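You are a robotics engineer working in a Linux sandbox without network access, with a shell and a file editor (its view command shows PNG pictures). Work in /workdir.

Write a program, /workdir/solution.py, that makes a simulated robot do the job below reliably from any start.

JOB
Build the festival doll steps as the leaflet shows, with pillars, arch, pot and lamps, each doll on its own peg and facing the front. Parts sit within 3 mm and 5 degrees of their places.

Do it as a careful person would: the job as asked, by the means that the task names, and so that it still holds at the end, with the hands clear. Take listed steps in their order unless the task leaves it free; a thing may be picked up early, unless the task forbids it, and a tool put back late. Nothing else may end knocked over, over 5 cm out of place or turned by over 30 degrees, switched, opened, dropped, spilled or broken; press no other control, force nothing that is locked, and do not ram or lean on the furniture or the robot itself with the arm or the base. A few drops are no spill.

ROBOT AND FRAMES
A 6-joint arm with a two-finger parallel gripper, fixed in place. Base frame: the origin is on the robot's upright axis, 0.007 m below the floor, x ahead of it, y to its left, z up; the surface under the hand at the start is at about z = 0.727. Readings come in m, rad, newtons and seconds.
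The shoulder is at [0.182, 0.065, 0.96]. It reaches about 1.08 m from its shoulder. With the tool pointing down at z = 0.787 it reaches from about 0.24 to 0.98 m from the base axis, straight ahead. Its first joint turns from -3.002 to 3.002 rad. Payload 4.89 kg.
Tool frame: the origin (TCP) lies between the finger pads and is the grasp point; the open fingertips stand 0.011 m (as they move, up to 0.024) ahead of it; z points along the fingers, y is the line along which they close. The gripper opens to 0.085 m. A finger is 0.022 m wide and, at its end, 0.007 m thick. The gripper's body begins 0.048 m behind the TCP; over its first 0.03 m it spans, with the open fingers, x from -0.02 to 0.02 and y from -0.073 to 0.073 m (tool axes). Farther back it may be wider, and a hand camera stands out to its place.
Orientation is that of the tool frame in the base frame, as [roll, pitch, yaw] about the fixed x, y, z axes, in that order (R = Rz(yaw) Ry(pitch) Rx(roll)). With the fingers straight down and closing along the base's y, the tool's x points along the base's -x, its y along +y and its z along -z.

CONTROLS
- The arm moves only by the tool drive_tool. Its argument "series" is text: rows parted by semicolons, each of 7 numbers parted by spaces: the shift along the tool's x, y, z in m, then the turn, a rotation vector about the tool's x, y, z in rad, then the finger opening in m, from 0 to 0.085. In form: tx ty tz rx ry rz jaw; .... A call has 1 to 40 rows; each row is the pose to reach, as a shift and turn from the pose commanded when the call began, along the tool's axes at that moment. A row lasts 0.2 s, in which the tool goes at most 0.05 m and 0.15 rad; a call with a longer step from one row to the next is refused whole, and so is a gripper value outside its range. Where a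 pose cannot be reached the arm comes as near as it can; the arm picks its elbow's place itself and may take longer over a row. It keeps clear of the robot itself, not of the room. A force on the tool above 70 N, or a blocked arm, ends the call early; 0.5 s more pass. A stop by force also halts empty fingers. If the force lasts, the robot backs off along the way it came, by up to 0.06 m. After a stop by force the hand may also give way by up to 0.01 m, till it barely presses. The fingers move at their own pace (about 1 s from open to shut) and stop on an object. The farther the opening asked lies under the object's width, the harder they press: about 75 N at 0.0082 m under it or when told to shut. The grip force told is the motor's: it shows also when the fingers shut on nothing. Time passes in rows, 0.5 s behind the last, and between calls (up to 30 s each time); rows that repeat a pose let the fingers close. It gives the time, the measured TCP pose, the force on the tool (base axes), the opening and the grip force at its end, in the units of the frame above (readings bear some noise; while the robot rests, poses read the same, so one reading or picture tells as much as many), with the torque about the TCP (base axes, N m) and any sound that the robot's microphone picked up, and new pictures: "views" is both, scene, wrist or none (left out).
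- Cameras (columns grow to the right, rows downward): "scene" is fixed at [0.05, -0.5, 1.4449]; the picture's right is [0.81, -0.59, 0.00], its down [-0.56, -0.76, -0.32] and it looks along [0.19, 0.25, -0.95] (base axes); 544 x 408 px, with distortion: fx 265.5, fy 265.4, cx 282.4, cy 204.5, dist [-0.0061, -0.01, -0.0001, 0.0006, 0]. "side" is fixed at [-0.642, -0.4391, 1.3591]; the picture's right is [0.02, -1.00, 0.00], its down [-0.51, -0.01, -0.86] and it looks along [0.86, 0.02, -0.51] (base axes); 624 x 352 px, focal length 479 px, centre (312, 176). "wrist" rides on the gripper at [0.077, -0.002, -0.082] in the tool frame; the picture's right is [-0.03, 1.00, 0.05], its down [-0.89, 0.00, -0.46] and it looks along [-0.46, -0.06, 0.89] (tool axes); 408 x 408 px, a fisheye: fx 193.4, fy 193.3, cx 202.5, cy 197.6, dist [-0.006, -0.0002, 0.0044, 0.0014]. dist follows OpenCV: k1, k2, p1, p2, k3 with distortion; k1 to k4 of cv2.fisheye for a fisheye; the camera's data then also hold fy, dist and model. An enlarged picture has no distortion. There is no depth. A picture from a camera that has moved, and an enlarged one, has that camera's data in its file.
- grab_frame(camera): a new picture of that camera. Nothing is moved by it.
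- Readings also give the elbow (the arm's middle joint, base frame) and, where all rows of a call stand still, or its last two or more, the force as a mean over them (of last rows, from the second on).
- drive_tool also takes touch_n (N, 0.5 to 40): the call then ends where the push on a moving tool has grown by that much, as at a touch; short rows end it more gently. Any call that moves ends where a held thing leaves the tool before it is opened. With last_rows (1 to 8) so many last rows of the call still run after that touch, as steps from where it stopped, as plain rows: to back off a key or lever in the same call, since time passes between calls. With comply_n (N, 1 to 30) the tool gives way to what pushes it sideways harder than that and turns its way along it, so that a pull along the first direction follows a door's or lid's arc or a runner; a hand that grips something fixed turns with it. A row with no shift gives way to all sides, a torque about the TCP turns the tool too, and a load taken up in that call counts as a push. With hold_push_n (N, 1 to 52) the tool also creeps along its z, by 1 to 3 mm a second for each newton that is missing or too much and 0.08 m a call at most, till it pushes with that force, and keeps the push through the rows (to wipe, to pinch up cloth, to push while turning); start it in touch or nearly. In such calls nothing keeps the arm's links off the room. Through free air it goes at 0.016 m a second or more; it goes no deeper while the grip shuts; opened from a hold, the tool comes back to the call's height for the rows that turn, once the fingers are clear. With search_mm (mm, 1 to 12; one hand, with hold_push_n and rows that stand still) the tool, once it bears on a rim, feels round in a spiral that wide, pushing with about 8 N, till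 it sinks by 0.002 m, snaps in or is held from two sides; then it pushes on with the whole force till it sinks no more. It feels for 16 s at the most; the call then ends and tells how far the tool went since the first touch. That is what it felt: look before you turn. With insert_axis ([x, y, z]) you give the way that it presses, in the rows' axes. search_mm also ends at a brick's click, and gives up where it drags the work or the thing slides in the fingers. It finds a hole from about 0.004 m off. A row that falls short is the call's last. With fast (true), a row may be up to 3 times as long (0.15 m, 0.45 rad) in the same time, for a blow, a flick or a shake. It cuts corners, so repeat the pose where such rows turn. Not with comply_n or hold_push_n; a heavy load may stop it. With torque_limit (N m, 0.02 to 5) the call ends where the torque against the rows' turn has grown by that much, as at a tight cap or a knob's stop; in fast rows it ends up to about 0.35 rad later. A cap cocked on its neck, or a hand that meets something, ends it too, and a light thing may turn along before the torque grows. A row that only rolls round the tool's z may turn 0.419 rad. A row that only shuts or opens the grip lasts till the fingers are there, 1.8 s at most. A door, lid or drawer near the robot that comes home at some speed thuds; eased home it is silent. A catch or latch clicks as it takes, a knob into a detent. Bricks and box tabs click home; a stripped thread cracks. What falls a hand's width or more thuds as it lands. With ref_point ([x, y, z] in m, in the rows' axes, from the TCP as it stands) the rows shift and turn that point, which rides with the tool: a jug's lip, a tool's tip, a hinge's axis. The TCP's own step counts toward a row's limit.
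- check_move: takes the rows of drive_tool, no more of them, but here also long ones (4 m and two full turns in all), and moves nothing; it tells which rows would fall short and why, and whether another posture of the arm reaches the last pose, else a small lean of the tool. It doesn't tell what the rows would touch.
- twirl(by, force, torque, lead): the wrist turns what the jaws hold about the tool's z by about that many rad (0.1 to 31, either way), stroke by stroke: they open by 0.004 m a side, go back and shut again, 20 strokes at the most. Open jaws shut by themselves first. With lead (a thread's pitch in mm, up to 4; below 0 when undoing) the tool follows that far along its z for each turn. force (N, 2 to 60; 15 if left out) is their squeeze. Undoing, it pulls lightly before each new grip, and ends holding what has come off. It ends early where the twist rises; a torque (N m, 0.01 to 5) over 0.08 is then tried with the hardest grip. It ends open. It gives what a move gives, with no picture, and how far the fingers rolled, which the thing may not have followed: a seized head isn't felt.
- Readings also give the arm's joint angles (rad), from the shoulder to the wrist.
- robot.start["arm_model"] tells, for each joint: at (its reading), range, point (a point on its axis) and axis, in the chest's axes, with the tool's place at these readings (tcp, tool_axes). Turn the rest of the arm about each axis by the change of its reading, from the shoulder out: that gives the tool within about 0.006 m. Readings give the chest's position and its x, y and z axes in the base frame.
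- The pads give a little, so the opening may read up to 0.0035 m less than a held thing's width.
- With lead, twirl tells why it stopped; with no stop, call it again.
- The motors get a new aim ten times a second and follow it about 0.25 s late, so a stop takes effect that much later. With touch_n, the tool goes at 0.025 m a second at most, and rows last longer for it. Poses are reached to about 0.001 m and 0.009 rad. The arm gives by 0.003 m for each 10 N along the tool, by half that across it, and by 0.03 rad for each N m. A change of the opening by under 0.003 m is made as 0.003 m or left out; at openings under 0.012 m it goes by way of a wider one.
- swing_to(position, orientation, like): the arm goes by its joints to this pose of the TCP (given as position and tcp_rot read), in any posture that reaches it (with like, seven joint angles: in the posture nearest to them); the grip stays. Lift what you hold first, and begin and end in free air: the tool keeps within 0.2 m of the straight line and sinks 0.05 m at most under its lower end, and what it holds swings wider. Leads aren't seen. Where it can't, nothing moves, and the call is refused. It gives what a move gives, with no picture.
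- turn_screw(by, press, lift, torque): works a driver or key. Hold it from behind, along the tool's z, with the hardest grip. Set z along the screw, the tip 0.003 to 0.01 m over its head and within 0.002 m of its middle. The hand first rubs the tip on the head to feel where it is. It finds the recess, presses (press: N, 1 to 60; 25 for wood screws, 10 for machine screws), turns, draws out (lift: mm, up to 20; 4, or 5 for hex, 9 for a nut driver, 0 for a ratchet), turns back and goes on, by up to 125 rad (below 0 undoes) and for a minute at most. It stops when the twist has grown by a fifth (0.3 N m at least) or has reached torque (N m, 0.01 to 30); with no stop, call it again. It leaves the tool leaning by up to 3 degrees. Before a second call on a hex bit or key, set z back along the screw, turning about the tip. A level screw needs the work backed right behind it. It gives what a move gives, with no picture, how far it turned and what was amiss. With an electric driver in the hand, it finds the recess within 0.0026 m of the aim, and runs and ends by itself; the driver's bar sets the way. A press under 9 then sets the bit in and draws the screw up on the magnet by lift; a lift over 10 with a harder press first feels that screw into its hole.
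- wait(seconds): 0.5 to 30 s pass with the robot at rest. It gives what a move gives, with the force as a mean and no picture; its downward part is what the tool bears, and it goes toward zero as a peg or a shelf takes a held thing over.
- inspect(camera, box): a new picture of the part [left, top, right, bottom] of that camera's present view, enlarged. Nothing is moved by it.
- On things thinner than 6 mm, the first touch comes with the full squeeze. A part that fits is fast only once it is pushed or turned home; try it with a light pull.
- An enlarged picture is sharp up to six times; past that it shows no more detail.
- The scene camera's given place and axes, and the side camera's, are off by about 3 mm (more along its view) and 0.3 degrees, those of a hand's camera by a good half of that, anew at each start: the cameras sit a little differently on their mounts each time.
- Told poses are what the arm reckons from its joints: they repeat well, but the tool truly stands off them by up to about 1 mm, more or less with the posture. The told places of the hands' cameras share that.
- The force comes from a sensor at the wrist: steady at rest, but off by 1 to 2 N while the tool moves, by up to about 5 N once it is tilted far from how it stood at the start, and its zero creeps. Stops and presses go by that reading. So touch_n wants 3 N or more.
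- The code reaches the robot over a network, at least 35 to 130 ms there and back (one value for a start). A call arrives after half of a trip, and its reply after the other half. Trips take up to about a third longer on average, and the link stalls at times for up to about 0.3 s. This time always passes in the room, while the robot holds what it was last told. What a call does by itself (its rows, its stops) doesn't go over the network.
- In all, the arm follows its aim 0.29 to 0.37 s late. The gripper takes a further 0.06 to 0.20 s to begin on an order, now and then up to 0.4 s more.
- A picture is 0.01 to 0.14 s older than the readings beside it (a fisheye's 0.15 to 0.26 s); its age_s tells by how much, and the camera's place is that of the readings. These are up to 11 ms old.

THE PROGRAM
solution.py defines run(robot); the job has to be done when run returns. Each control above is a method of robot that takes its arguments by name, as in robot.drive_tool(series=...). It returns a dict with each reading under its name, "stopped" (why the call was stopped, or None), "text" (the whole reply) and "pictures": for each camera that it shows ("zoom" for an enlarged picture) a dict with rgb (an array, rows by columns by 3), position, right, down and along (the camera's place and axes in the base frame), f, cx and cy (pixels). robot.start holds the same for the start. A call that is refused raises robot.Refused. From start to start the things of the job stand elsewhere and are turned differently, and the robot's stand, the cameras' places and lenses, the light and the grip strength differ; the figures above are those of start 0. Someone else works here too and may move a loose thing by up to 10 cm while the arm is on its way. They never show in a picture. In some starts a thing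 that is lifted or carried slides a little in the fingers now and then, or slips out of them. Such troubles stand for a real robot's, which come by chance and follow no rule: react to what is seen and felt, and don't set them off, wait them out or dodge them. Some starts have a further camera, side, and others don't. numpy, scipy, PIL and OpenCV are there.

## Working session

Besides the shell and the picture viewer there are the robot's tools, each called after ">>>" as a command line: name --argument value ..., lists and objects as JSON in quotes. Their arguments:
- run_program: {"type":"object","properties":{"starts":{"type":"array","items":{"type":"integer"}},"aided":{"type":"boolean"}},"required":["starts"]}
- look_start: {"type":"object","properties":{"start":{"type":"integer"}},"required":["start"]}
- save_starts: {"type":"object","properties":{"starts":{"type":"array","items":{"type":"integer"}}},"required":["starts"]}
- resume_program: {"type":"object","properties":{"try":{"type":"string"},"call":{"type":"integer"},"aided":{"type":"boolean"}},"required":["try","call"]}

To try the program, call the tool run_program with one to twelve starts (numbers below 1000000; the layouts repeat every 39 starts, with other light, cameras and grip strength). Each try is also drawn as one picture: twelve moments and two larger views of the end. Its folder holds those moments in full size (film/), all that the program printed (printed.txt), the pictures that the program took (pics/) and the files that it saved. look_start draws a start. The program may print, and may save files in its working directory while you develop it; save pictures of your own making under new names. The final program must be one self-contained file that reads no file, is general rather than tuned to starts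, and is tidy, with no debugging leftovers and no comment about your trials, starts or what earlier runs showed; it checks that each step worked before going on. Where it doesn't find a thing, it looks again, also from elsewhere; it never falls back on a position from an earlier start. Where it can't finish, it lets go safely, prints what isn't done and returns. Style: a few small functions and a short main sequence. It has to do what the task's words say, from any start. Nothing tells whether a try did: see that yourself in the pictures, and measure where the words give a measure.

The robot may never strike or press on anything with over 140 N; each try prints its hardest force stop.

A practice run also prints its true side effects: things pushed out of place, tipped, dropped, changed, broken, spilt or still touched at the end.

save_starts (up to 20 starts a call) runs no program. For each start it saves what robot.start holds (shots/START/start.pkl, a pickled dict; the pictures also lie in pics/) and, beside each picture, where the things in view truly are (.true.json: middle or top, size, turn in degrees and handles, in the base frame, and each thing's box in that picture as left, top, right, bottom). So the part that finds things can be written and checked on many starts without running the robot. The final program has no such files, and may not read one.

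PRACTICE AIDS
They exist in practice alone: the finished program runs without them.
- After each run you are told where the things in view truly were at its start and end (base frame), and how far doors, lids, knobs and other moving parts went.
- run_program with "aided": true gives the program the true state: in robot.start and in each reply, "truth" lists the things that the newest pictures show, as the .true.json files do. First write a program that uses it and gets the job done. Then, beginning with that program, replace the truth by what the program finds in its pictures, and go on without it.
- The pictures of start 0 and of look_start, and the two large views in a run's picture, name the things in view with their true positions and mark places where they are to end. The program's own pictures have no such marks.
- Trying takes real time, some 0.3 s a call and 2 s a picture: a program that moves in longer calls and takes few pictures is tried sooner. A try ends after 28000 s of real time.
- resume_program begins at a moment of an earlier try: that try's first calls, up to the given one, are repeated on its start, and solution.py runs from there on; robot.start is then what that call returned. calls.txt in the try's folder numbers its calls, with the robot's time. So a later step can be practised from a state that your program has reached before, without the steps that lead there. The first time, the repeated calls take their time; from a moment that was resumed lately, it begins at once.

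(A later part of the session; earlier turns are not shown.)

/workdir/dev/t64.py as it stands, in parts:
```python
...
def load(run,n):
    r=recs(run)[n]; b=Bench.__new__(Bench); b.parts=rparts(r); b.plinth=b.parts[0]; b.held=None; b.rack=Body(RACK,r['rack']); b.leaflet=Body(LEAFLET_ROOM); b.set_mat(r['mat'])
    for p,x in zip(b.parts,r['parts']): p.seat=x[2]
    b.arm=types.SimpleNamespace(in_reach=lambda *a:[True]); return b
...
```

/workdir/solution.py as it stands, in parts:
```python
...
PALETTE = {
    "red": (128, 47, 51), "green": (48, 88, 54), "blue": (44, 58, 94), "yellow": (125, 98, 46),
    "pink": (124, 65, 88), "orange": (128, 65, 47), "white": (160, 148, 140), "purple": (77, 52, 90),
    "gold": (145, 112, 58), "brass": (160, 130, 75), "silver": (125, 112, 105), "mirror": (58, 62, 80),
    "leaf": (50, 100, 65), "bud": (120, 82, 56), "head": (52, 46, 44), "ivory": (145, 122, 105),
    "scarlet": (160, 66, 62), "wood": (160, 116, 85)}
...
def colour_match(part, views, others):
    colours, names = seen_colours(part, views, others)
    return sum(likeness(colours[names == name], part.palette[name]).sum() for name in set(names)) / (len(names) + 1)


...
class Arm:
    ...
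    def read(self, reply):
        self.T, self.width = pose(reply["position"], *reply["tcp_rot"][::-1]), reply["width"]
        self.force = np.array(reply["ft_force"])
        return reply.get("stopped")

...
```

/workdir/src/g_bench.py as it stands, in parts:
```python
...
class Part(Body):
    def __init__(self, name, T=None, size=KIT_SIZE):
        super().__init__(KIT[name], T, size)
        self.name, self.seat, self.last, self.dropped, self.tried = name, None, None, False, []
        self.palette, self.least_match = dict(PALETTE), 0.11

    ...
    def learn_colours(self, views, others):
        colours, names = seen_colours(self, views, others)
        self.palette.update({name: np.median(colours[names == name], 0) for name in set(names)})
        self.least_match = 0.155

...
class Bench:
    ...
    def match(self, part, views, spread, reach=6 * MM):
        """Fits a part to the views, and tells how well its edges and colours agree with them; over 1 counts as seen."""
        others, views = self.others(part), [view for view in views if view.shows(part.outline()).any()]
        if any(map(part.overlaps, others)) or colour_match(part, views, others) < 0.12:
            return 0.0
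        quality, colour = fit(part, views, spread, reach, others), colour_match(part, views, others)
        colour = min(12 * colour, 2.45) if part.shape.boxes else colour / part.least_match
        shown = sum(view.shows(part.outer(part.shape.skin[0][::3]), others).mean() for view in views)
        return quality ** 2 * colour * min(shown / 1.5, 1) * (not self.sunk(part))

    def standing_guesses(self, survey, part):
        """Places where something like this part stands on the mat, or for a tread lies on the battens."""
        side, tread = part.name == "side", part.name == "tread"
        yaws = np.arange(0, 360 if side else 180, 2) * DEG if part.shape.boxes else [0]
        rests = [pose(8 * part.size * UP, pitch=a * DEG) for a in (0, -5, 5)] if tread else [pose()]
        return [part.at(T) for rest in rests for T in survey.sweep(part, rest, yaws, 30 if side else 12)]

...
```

View /workdir/v/a.png

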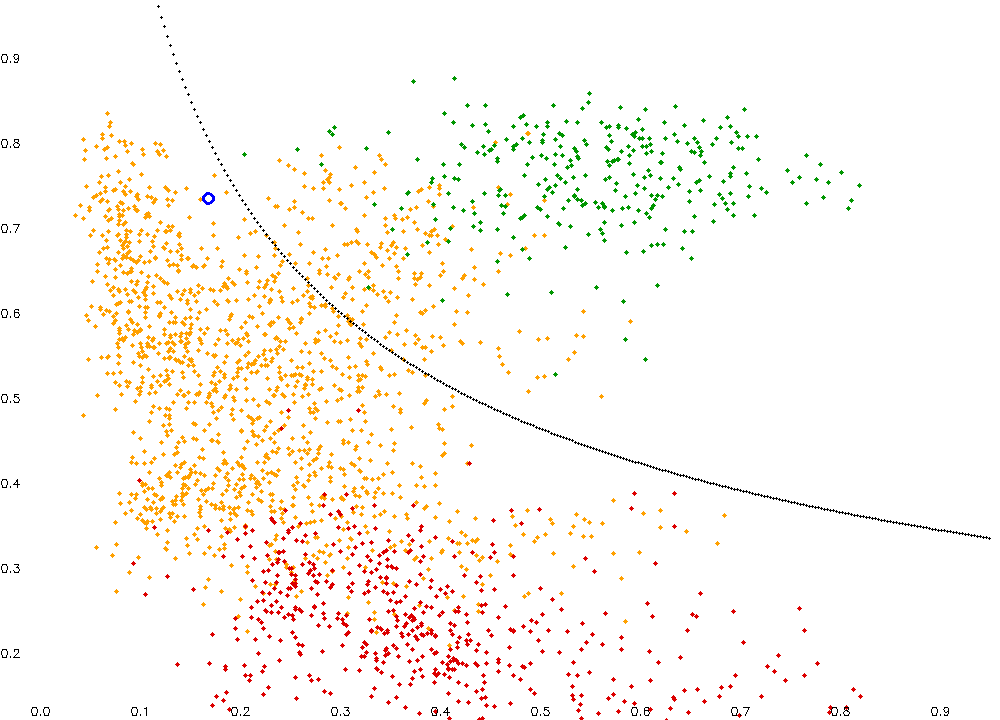

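```bash
cd /workdir; cat > dev/t94.py <<'E'
import pickle, numpy as np, collections
from scipy.optimize import linear_sum_assignment as lsa
from dev.t92 import job
O=pickle.load(open('/workdir/v/guesses.pkl','rb'))
if not any(o[0].startswith('073') for o in O):
    O+=job('073_start257'); pickle.dump(O,open('/workdir/v/guesses.pkl','wb'))
N=['pillar','lamp','pot','red','green','blue','yellow','pink','orange','white','purple']
for credit,k in((0,.11),(.1,.13),(.15,.145),(.2,.155),(.3,.185)):
    M=[];tmin=9;fmax=0
    for run in sorted({o[0] for o in O}):
        A=np.zeros((11,11+40)); j=11
        for r,name,rank,c0,q,c,shown,sunk,d,nm in O:
            if r!=run or sunk or c0<0.08: continue
            s=q*q*(c+credit)/k*min(shown/1.5,1)
            if d<0.006 and nm==name: tmin=min(tmin,s)
            if d>=0.02: fmax=max(fmax,s)
            if s<.5: continue
            if d<0.02: A[N.index(name),N.index(nm)]=max(A[N.index(name),N.index(nm)],s**.5)
            else: A[N.index(name),j]=s**.5; j+=1
        best=np.trace(A[:,:11]); m=[]
        for i in range(11):
            B=A.copy(); B[i,i]=0; a,b=lsa(B,maximize=True); m.append((round(best-B[a,b].sum(),2),N[i]))
        M.append(min(m)+(run[-3:],))
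    print(credit,'true min %.2f false max %.2f'%(tmin,fmax),[(float(a),b,c) for a,b,c in sorted(M)[:5]])
E
./py dev/t94.py
```

```text
0 true min 0.81 false max 0.89 [(0.24, 'orange', '257'), (0.53, 'orange', '235'), (0.58, 'orange', '213'), (0.58, 'orange', '216'), (0.58, 'orange', '237')]
0.1 true min 1.10 false max 0.87 [(0.21, 'orange', '257'), (0.46, 'orange', '235'), (0.49, 'orange', '237'), (0.5, 'orange', '216'), (0.51, 'orange', '213')]
0.15 true min 1.17 false max 0.83 [(0.2, 'orange', '257'), (0.42, 'orange', '235'), (0.45, 'orange', '237'), (0.46, 'orange', '216'), (0.47, 'orange', '213')]
0.2 true min 1.27 false max 0.83 [(0.19, 'orange', '257'), (0.4, 'orange', '235'), (0.42, 'orange', '237'), (0.43, 'orange', '216'), (0.45, 'orange', '213')]
0.3 true min 1.25 false max 0.80 [(0.17, 'orange', '257'), (0.36, 'orange', '235'), (0.37, 'orange', '237'), (0.38, 'orange', '216'), (0.4, 'orange', '213')]
```

```bash
cd /workdir; cat dev/ed.py; grep -n "least_match" src/*; cat > dev/e87.py <<'E'
import re
p='/workdir/src/g_bench.py'; s=open(p).read()
def sub(a,b):
    global s
    assert s.count(a)==1,a; s=s.replace(a,b)
sub("self.palette, self.least_match = dict(PALETTE), 0.11","self.palette, self.colour_doubt = dict(PALETTE), 0.2")
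sub("self.least_match = 0.155","self.colour_doubt = 0.0")
sub("colour_match(part, views, others) < 0.12:","colour_match(part, views, others) < 0.12 - part.colour_doubt / 5:")
sub("else colour / part.least_match","else (colour + part.colour_doubt) / 0.155")
sub("30 if side else 12)]","30 if side else 15)]")
open(p,'w').write(s)
E
python3 -m dev.e87; sh mk.sh final; awk 'length>120' solution.py | wc -l; cat src/h_build.py
```

```text
def sub(f,a,b):
    f='/workdir/src/'+f+'.py' if '/' not in f else f
    s=open(f).read(); assert s.count(a)==1,(f,a,s.count(a)); open(f,'w').write(s.replace(a,b,1))
def span(f,a,b,new):
    f='/workdir/src/'+f+'.py' if '/' not in f else f
    s=open(f).read(); i=s.index(a); j=s.index(b,i) if b else len(s); open(f,'w').write(s[:i]+new+s[j:])
src/g_bench.py:10:        self.palette, self.least_match = dict(PALETTE), 0.11
src/g_bench.py:21:        self.least_match = 0.155
src/g_bench.py:176:        colour = min(12 * colour, 2.45) if part.shape.boxes else colour / part.least_match
0
# ---------------------------------------------------------------- taking and setting parts

TOP_ROW, MIDDLE_ROW, BOTTOM_ROW = ("red", "pot", "green"), ("blue", "pink", "yellow"), ("white", "orange", "purple")
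JAW_PLAY, LIGHT_SQUEEZE, SQUEEZE = 8 * MM, 3.5 * MM, 10 * MM
GRIPS = {  # where the fingertips go (x, z), their turn, the part's width there, and a cost that counts like room
    "side": [(-50, 90, 90, 50, 0)],
    "tread": [*((x, z, 0, 48, abs(x) / 10 + 1.5 * z) for x in range(-60, 61, 20) for z in (-5, -2, 2, 4.5)),
              *((0, 11, turn, 6.6, 40) for turn in (0, 90))],
    "arch": [(0, 16, 0, 12, 0)], "pillar": [(0, 62, 0, 22, 0), (0, 72, 0, 22, 1)], "lamp": [(0, 16, 0, 23, 0)],
    "pot": [(0, 14, 0, 31, 0), (0, 18, 0, 31, 1)],
    **dict.fromkeys(("red", "green", "blue", "yellow", "pink", "orange"), [(0, 20, 0, 24.5, 0)]),
    **dict.fromkeys(("white", "purple"), [(0, 5, 0, 30, 0), (0, 7, 0, 30, 3), (0, 20, 0, 24.5, 8)])}

SLIDES = [  # how a held part may have moved: its rise and tip, the spread about them, and how doubtful that is
    (0, 0, None, 0),
    *((z, 0, leeway(0, 4, 0, 0), 0.06) for z in (6, -2, -8, -14, -20, -26)),
    *((z, tip, leeway(1, 3, 2, 0.5), 0.08) for z in (0, -5) for tip in (-6, -3, 0, 3, 6)),
    *((z, tip, leeway(3, 3, 4, 2), 0.15) for z in (0, -8, -16) for tip in (-12, 0, 12))]


def grips(part):
    """Ways to hold a part: the tool's pose in the part's axes, the width and the cost."""
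    doll, leans = isinstance(part.shape, Doll), range(-40, 41, 10) if part.name == "tread" else (-15, 0, 15, 25)
    for x, z, turn, width, cost in GRIPS[part.name]:
        to_tcp = pose(-fingertips(width * part.size / MM) * MM * UP)
        for lean in leans if width > 10 else [0]:
            rise = 11 * abs(np.sin(lean * DEG)) * bool(part.shape.boxes)
            tips = ((x, 0, z + rise) - toward(turn * DEG) * lean / 6) * part.size
            yield (hand_pose(tips, turn * DEG, lean * DEG) @ to_tcp, width * part.size,
                   (cost + abs(lean - 15 * doll) / 10) * MM)


def odd_grips(part):
    """Ways, as for grips, to take a fallen part from any direction."""
    height, endwise = part.shape.box[1, 2], 90 * DEG
    if part.name == "side":
        spots = [(pose((-50, 0, z), 90 * DEG), 50) for z in (104, 112)] + [(pose((67, 0, 21), roll=endwise), 42)]
    elif part.name == "tread":
        spots = [(pose((x, 0, 5)), 48) for x in (50, 75, 25, 0)]
    elif part.name == "arch":
        spots = [(pose(23 * UP, roll=k * endwise), 46 if k else 12) for k in (0, -1, 1)]
    elif part.name == "pillar":
        spots = [(pose(z * UP), width) for z, width in ((79, 22), (46, 20), (9, 22), (63, 17), (30, 17))]
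    else:
        z, width = {"lamp": (28, 23), "pot": (20, 31)}.get(part.name, (15, 2 * part.shape.box[1, 0]))
        spots = [(pose(z * UP), width), (pose(height / 2 * UP, roll=endwise), height)]
    for k, (spot, width) in enumerate(spots):
        spot[:3, 3], width = spot[:3, 3] * part.size, width * part.size
        hand = hand_shape(round((width + JAW_PLAY) / MM), True)
        for lean in np.outer((-1, 1), (43, 56, 68, 90, 115, 140)).flat:
            aim = spot @ hand_pose((-np.sign(lean) * 10 * MM * (part.name == "arch"), 0, 0), 0, lean * DEG)
            for past in (0, -3, -6, -9) if part.shape.boxes else (8, 6, 4.5, 3):
                grip = aim @ pose((past - fingertips(width / MM)) * MM * UP)
                if hand.gap(apply(inverse(grip), part.shape.cloud * part.size) / MM) > 1:
                    yield grip, width, 2 * (k - past) * MM


class Seat:
    """A part's place: on a point of one part that stands already, or across the points of two."""

    def __init__(self, plinth, bearers, point):
        self.plinth, self.bearers, self.point = plinth, bearers, np.array(point, float)
        cloud = bearers[0].shape.cloud
        self.depth = (cloud[norm((cloud - point)[:, :2], axis=1) < 5, 2].max() - point[2]) * plinth.size

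    def pose(self):
        ends = np.array([bearer.outer(self.point) for bearer in self.bearers])
        x, y, _ = ends[-1] - ends[0]
        return pose(ends.mean(0), np.arctan2(y, x) if len(ends) > 1 else heading(self.plinth.T))

    def holds(self, part, slack):
        off = inverse(self.pose()) @ part.T
        turn = {"pillar": 0, "lamp": 0, "pot": 0, "tread": wrap(2 * heading(off)) / 2,
                "arch": wrap(2 * heading(off)) / 2}.get(part.name, heading(off))
        return norm(off[:3, 3]) < 2.5 * MM and max(tilt(off), abs(turn)) < slack


def approach(T, distance):
    """The tool's pose so far before a grip: as nearly over it as the lie of the fingers allows."""
    return moved(T, distance * unit(UP - T[:3, 1] * T[2, 1]))


def merit(bench, part, T, width, cloud, odd):
    """How good a tool pose is for taking or leaving the part; odd grips that were tried before count less."""
    if abs(T[2, 1]) > 0.6 or not reachable(T):
        return -np.inf
    room = min(bench.room(T, width + JAW_PLAY, cloud), bench.elbow_room(moved(T, 0.09 * UP)))
    if room < (0.4 if part.shape.boxes or odd else 2) * MM:
        return -np.inf
    repeats = sum(norm((T - old)[:3, 3]) < 0.01 and abs(T[:, 1] @ old[:, 1]) > 0.9 for old in part.tried if odd)
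    return min(room, 6 * MM) - (0.2 * abs(wrist(T)[1]) + 20 * abs(T[2, 1]) + 10 * repeats) * MM


def accessible(bench, T, width, cloud):
    """Whether the open hand can come down to a pose, with some reach to spare toward the robot's own body."""
    near = approach(T, 0.04)
    over, spare = moved(near, 0.1 * UP), -4 * MM * outward(T)
    return (all(bench.room(P, width + JAW_PLAY, cloud) > 0 for P in way(T, near, 0.01) + way(near, over, 0.01))
            and all(bench.arm.in_reach(over, moved(T, spare))[-3:]))


def plan(bench, part, goal, any_side=False):
    """The roomiest grip that suits the part both where it is and at the goal, with its width, or None.

    The axes of a part that is alike from several sides are turned to the side by which it is to be held.
    """
    cloud, found, doll = bench.cloud(part), [], isinstance(part.shape, Doll)
    odd = part.fallen() and (any_side or not (doll or part.name in ("tread", "arch")))
    yaws = np.arange(-60, 61, 10) if doll and not any_side else np.arange(-180, 180, 180 if part.shape.boxes else 10)
    for grip, width, cost in odd_grips(part) if odd else grips(part):
        turned = [grip @ pose(yaw=yaw * DEG) if part.name == "side" else pose(yaw=yaw * DEG) @ grip for yaw in yaws]
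        here = np.array([merit(bench, part, part.T @ G, width, cloud, odd) for G in turned])
        if here.max() == -np.inf:
            continue
        there = np.array([merit(bench, part, goal @ G, width, cloud, odd) for G in turned])
        if part.name == "side" or (doll and not odd):
            scores = here + there - cost - np.tanh(abs(yaws) / 60) * 3 * MM
            found += [(score, G, G, width) for score, G in zip(scores, turned)]
        else:
            found += [(here[k] + there.max() - cost, turned[k], turned[there.argmax()], width)
                      for k in (here.argmax(), here.argmax() - len(yaws) // 2)]
    found = sorted((f for f in found if f[0] > -np.inf), key=lambda f: -f[0])
    for _, here, there, width in found[:16] + found[16::len(found) // 24 + 1]:
        if all(accessible(bench, T, width, cloud) for T in (part.T @ here, goal @ there)):
            part.T = part.T @ here @ inverse(there)
            return there, width
    return None


def pick(bench, part, grip, width):
    """Takes the part, after a last look at it and at its neighbours."""
    arm, near = bench.arm, approach(part.T @ grip, 0.04)
    clear = max(part.outline()[:, 2].max() + 0.04, bench.mat[2, 3] + 0.125, near[2, 3])
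    above = bench.lifted(moved(near, (clear - near[2, 3]) * UP), bench.cloud(part))
    bench.travel(above)
    view = arm.look(ring(*part.T[:3, 3], 0.11))
    for doubtful in bench.missing([view]):
        bench.examine(doubtful)
        bench.travel(above)
    fit(part, [view], leeway(1, 0, 0, 0.3), 2 * MM, bench.others(part))
    goal, bench.opening = part.T @ grip, width + JAW_PLAY
    part.tried.append(goal)
    arm.grip(bench.opening)
    if not arm.feel(approach(goal, 0.04), goal):
        arm.settle(goal, (0, 0, 0.015))
    elif norm((arm.T - goal)[:3, 3]) < 6 * MM:
        arm.go(approach(arm.T, 3 * MM))
    else:
        raise Trouble(f"the fingers met something on the way to the {part.name}")
    if part.name == "tread" and width > SQUEEZE:  # eased off the battens, which a hard grip would force it against
        arm.grip(width - LIGHT_SQUEEZE)
        hold = inverse(arm.T) @ part.T
        arm.go(moved(arm.T, 2 * MM * UP))
        part.T = arm.T @ hold
    arm.grip(max(width - SQUEEZE, 0))
    if abs(arm.width - width) > 4 * MM:
        raise Trouble(f"the {part.name} is not in the fingers")
    bench.held, bench.hold, bench.taken_from, part.dropped = part, inverse(arm.T) @ part.T, part.T, False
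    arm.go(moved(arm.T, 0.04 * UP), step=0.008)


def measure_hold(bench, also=()):
    """Looks how the part sits in the fingers, in which it may have slid; returns the view.

    One picture hardly tells depth, so a slide is believed only where it fits plainly better than none.
    """
    arm, part, others, found = bench.arm, bench.held, bench.others(bench.held), []
    view = arm.look(np.vstack([part.outline(), *also]))
    for z, tip, spread, doubt in SLIDES:
        twin = part.at(moved(arm.T @ pose(pitch=tip * DEG) @ bench.hold, z * MM * UP))
        if spread:
            fit(twin, [view], spread, 5 * MM, others)
        rough = twin.T
        fit(twin, [view], leeway(1, 0, 0.5, 0.5), 3 * MM, others)
        cost = doubt / (2 if part.name == "arch" else 1) + 40 * abs((twin.T - rough)[:, 3] @ arm.T[:, 0])
        found.append((agreement(twin, view, others) - cost, twin.T))
    quality, T = max(found, key=lambda f: f[0])
    if quality < 0.35:
        raise Trouble(f"the {part.name} is not to be seen in the fingers")
    part.T, bench.hold = T, inverse(arm.T) @ T
    return view


def insert(bench, seat):
    """Lowers the held part a little in front of its seat, clear of the step behind, then onto the seat."""
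    arm, front = bench.arm, 3 * MM * bench.plinth.T[:3, 0]
    low, high = (seat.depth + 4 * MM) * UP, (seat.depth + 0.03) * UP
    bench.travel(moved(seat.pose(), high + front) @ inverse(bench.hold))
    for nudge in (np.zeros(3), np.zeros(3), *(1.5 * MM * toward(heading(arm.T) + np.arange(4) * 90 * DEG))):
        view = measure_hold(bench, ring(*seat.pose()[:3, 3], 0.035))
        if 0 < max([fit(b, [view], leeway(0.7, 0, 0, 0.2), 2 * MM, bench.others(b)) for b in seat.bearers]) < 0.3:
            raise Trouble(f"the seat of the {bench.held.name} is not where it was")
        goal = moved(seat.pose(), nudge) @ inverse(bench.hold)
        if bench.arch.seat and bench.room(goal, bench.opening, bench.cloud(bench.held)) <= 0:
            raise Trouble(f"the {bench.held.name} has slid so that the hand has no room at its seat")
        if not arm.feel(moved(goal, low + front)):
            arm.settle(moved(goal, low), bench.hold[:3, 3])
            arm.press(low[2])
            measure_hold(bench)
            proud = (bench.held.outline() - bench.held.at(seat.pose()).outline())[:, 2].max()
            if proud < np.clip(seat.depth / 2 - 0.5 * MM, 3 * MM, 5 * MM):
                return
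        arm.go(moved(arm.T, (goal - arm.T)[2, 3] * UP + high), moved(goal, high + front), step=0.008)
    raise Trouble(f"the {bench.held.name} does not go home")


def release(bench):
    arm, cloud = bench.arm, bench.cloud()
    bench.held = None
    arm.grip(max(arm.jaw, bench.opening))
    arm.go(bench.lifted(arm.T, cloud), step=0.015)


def set_down(bench, goal):
    bench.travel(moved(goal, 0.03 * UP) @ inverse(bench.hold))
    measure_hold(bench)
    bench.arm.settle(moved(goal, 0.012 * UP) @ inverse(bench.hold), bench.hold[:3, 3])
    bench.arm.feel(moved(bench.arm.T, -0.022 * UP), force=4, step=MM)
    release(bench)


def let_go(bench):
    """Frees the hand after a mishap; a part that it still holds goes back to where it was taken."""
    for _ in range(2):
        bench.arm.grip(bench.arm.jaw)
        if bench.held and bench.arm.squeezes():
            try:
                set_down(bench, bench.taken_from)
            except Trouble as trouble:
                print("While putting a part back:", trouble)
    part = bench.held
    release(bench)
    if part:
        part.dropped = True
        part.lose()


def recover(bench, seat):
    """After a mishap: frees the hand, and looks anew where the loose parts and the seat are."""
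    let_go(bench)
    bench.find_lost()
    bench.follow_plinth()
    if len(seat.bearers) > 1:
        for bearer in seat.bearers:
            bench.examine(bearer)


def halfway_places(bench, part, spots):
    """Where a fallen part may rest while the hand takes a new grip.

    The arch stands on end with its crest against the bottom tread, a tread stands on end, anything else lies.
    """
    length, half, height = part.shape.box[1] * part.size
    if part.name == "arch":
        return [bench.plinth.T @ pose(np.multiply((SLOT_X + STEPS[0][0] + 8, k * 110, 108), part.size), turn)
                @ pose((0, k * (39 + 6 * abs(turn)) * part.size, 0), -k * 90 * DEG, 90 * DEG)
                for turn in np.radians((0, -20, 20, -35, 35)) for k in (-1, 1)]
    if part.name == "tread":
        rests = [pose(length * UP, pitch=k * 90 * DEG) for k in (-1, 1)]
    else:
        widest, roll = (11 * MM, 102) if isinstance(part.shape, Doll) or part.name == "pot" else (height / 2, 90)
        rests = [pose(half * UP, roll=k * roll * DEG) @ pose(-widest * UP) for k in (-1, 1)]
    return [spot @ rest for spot in spots for rest in rests]


def free_places(bench, part):
    """Poses for the part on the bare mat, the roomiest and nearest first: upright, then for a fallen part halfway."""
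    bare, radius = Survey(bench.scan(bench.stations(), [0]), bench.mat, MAT + 0.02).bare_spots()
    cloud = bench.cloud(part)
    room = np.minimum(cdist(bare[:, :2], cloud[:, :2]).min(1), 0.09) + np.minimum(radius, 0.05)
    worth = room - 0.05 * norm(bare - part.T[:3, 3], axis=1)
    points = []
    for point in bare[np.argsort(-worth)]:
        if all(norm(point - other) > 0.05 for other in points):
            points.append(point)
    spots = [pose(point, heading(bench.mat) + yaw * DEG) for point in points[:4] for yaw in (45, 90, 0, 135, -45, -90)]
    for place in spots + (halfway_places(bench, part, spots) if part.fallen() else []):
        propped = part.name == "arch" and part.at(place).fallen()
        near = bench.cloud(part, *(p for p in bench.parts if p.seat)) if propped else cloud
        if part.shape.gap(apply(inverse(place), near) / part.size) > 8:
            yield place


def turn_aside(bench, part, goal):
    """Sets a part down where it can then be taken the way that its goal needs, or at least be stood up."""
    was, fallen = part.T, part.fallen()
    for place in free_places(bench, part) if plan(bench, part, was, any_side=True) else ():
        part.T = place
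        if part.fallen():
            upright = pose((*place[:2, 3], bench.mat[2, 3]))
            onward = plan(bench, part, upright, any_side=True) or plan(bench, part, goal)
        else:
            onward = fallen or plan(bench, part, goal)
        part.T = was
        if onward and (grip := plan(bench, part, place, any_side=True)):
            pick(bench, part, *grip)
            return set_down(bench, place)
    raise Trouble(f"there is no room to take the {part.name}")


def roofed(bench, seat):
    return bench.arch.T is not None and bench.arch.T[2, 3] > seat.pose()[2, 3]


def bring(bench, part, seat, slack=3 * DEG):
    """Brings a part to its seat, until it is seen to sit there."""
    part.seat, upset, troubles = None, part.T is None, []
    for _ in range(12):
        try:
            if upset:
                recover(bench, seat)
                upset = False
            if part.T is None:
                break
            bench.examine(part)
            if seat.holds(part, slack) and not part.dropped:
                part.seat = seat
                return part
            if grip := plan(bench, part, seat.pose()):
                pick(bench, part, *grip)
                insert(bench, seat)
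                release(bench)
            elif part.name in TOP_ROW and not part.fallen() and roofed(bench, seat):
                bench.arch.seat = None
                turn_aside(bench, bench.arch, bench.arch.T)
            else:
                turn_aside(bench, part, seat.pose())
        except (Trouble, bench.arm.robot.Refused) as trouble:
            if troubles.count(str(trouble)) == 2:
                raise
            print("Trying again:", trouble)
            troubles.append(str(trouble))
            upset = True
    raise Trouble(f"the {part.name} " + ("was not found" if part.T is None else "could not be set in its place"))


def put(bench, name, bearers, point):
    """Sets the loose part of that name which is easiest to take."""
    def ease(part):
        if part.T is None:
            return -1
        cloud = bench.cloud(part)
        return max(min(bench.room(part.T @ grip, width + JAW_PLAY, cloud), 2 * MM) - cost
                   for grip, width, cost in grips(part))

    part = max((p for p in bench.parts if p.name == name and not p.seat), key=ease)
    return bring(bench, part, Seat(bench.plinth, bearers, point))


def put_row(bench, tread, names):
    """Fills a tread's pegs, named from left to right; what needs the widest grip goes first."""
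    for name in sorted(names, key=lambda name: -GRIPS[name][0][3] - (name == names[1])):
        put(bench, name, [tread], ((names.index(name) - 1) * DOLL_PITCH, 0, TREAD_TOP))


def build(bench):
    """The leaflet's steps, in their order; left and right are as seen from the front."""
    sides = [put(bench, "side", [bench.plinth], (SLOT_X, y, PLINTH_TOP - SLOT_DEPTH)) for y in (-SPAN, SPAN)]
    bottom, middle, top = [put(bench, "tread", sides, (x, 0, z)) for x, z in STEPS]
    put_row(bench, top, TOP_ROW)
    x, z = STEPS[-1]
    pillars = [put(bench, "pillar", [side], (x, 0, z + TREAD_TOP)) for side in sides]
    put(bench, "arch", pillars, (0, 0, PILLAR_TOP))
    put_row(bench, middle, MIDDLE_ROW)
    put_row(bench, bottom, BOTTOM_ROW)
    for y in (-LAMP_Y, LAMP_Y):
        put(bench, "lamp", [bench.plinth], (LAMP_X, y, PLINTH_TOP))


def check(bench):
    """Looks once more at the parts that bear no others, and sets right any that has shifted.

    The arch comes last, since it has to be lifted off for a doll under it.
    """
    seats = {part: part.seat for part in sorted(bench.parts[1:], key=lambda part: part is bench.arch)}
    for part, seat in seats.items():
        if not any(part in other.bearers for other in seats.values()):
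            bring(bench, part, seat, 4 * DEG)


def stand_clear(bench):
    with suppress(Trouble, bench.arm.robot.Refused):
        if bench.mat is not None:
            let_go(bench)
            bench.travel(moved(bench.arm.T, 0.15 * UP))


def run(robot):
    bench = Bench(robot)
    try:
        bench.take_stock()
        build(bench)
        check(bench)
        print("The doll steps are built.")
    except (Trouble, robot.Refused) as trouble:
        print(f"Not finished: {trouble}. Not in place:", ", ".join(p.name for p in bench.parts[1:] if not p.seat))
    finally:
        stand_clear(bench)
```

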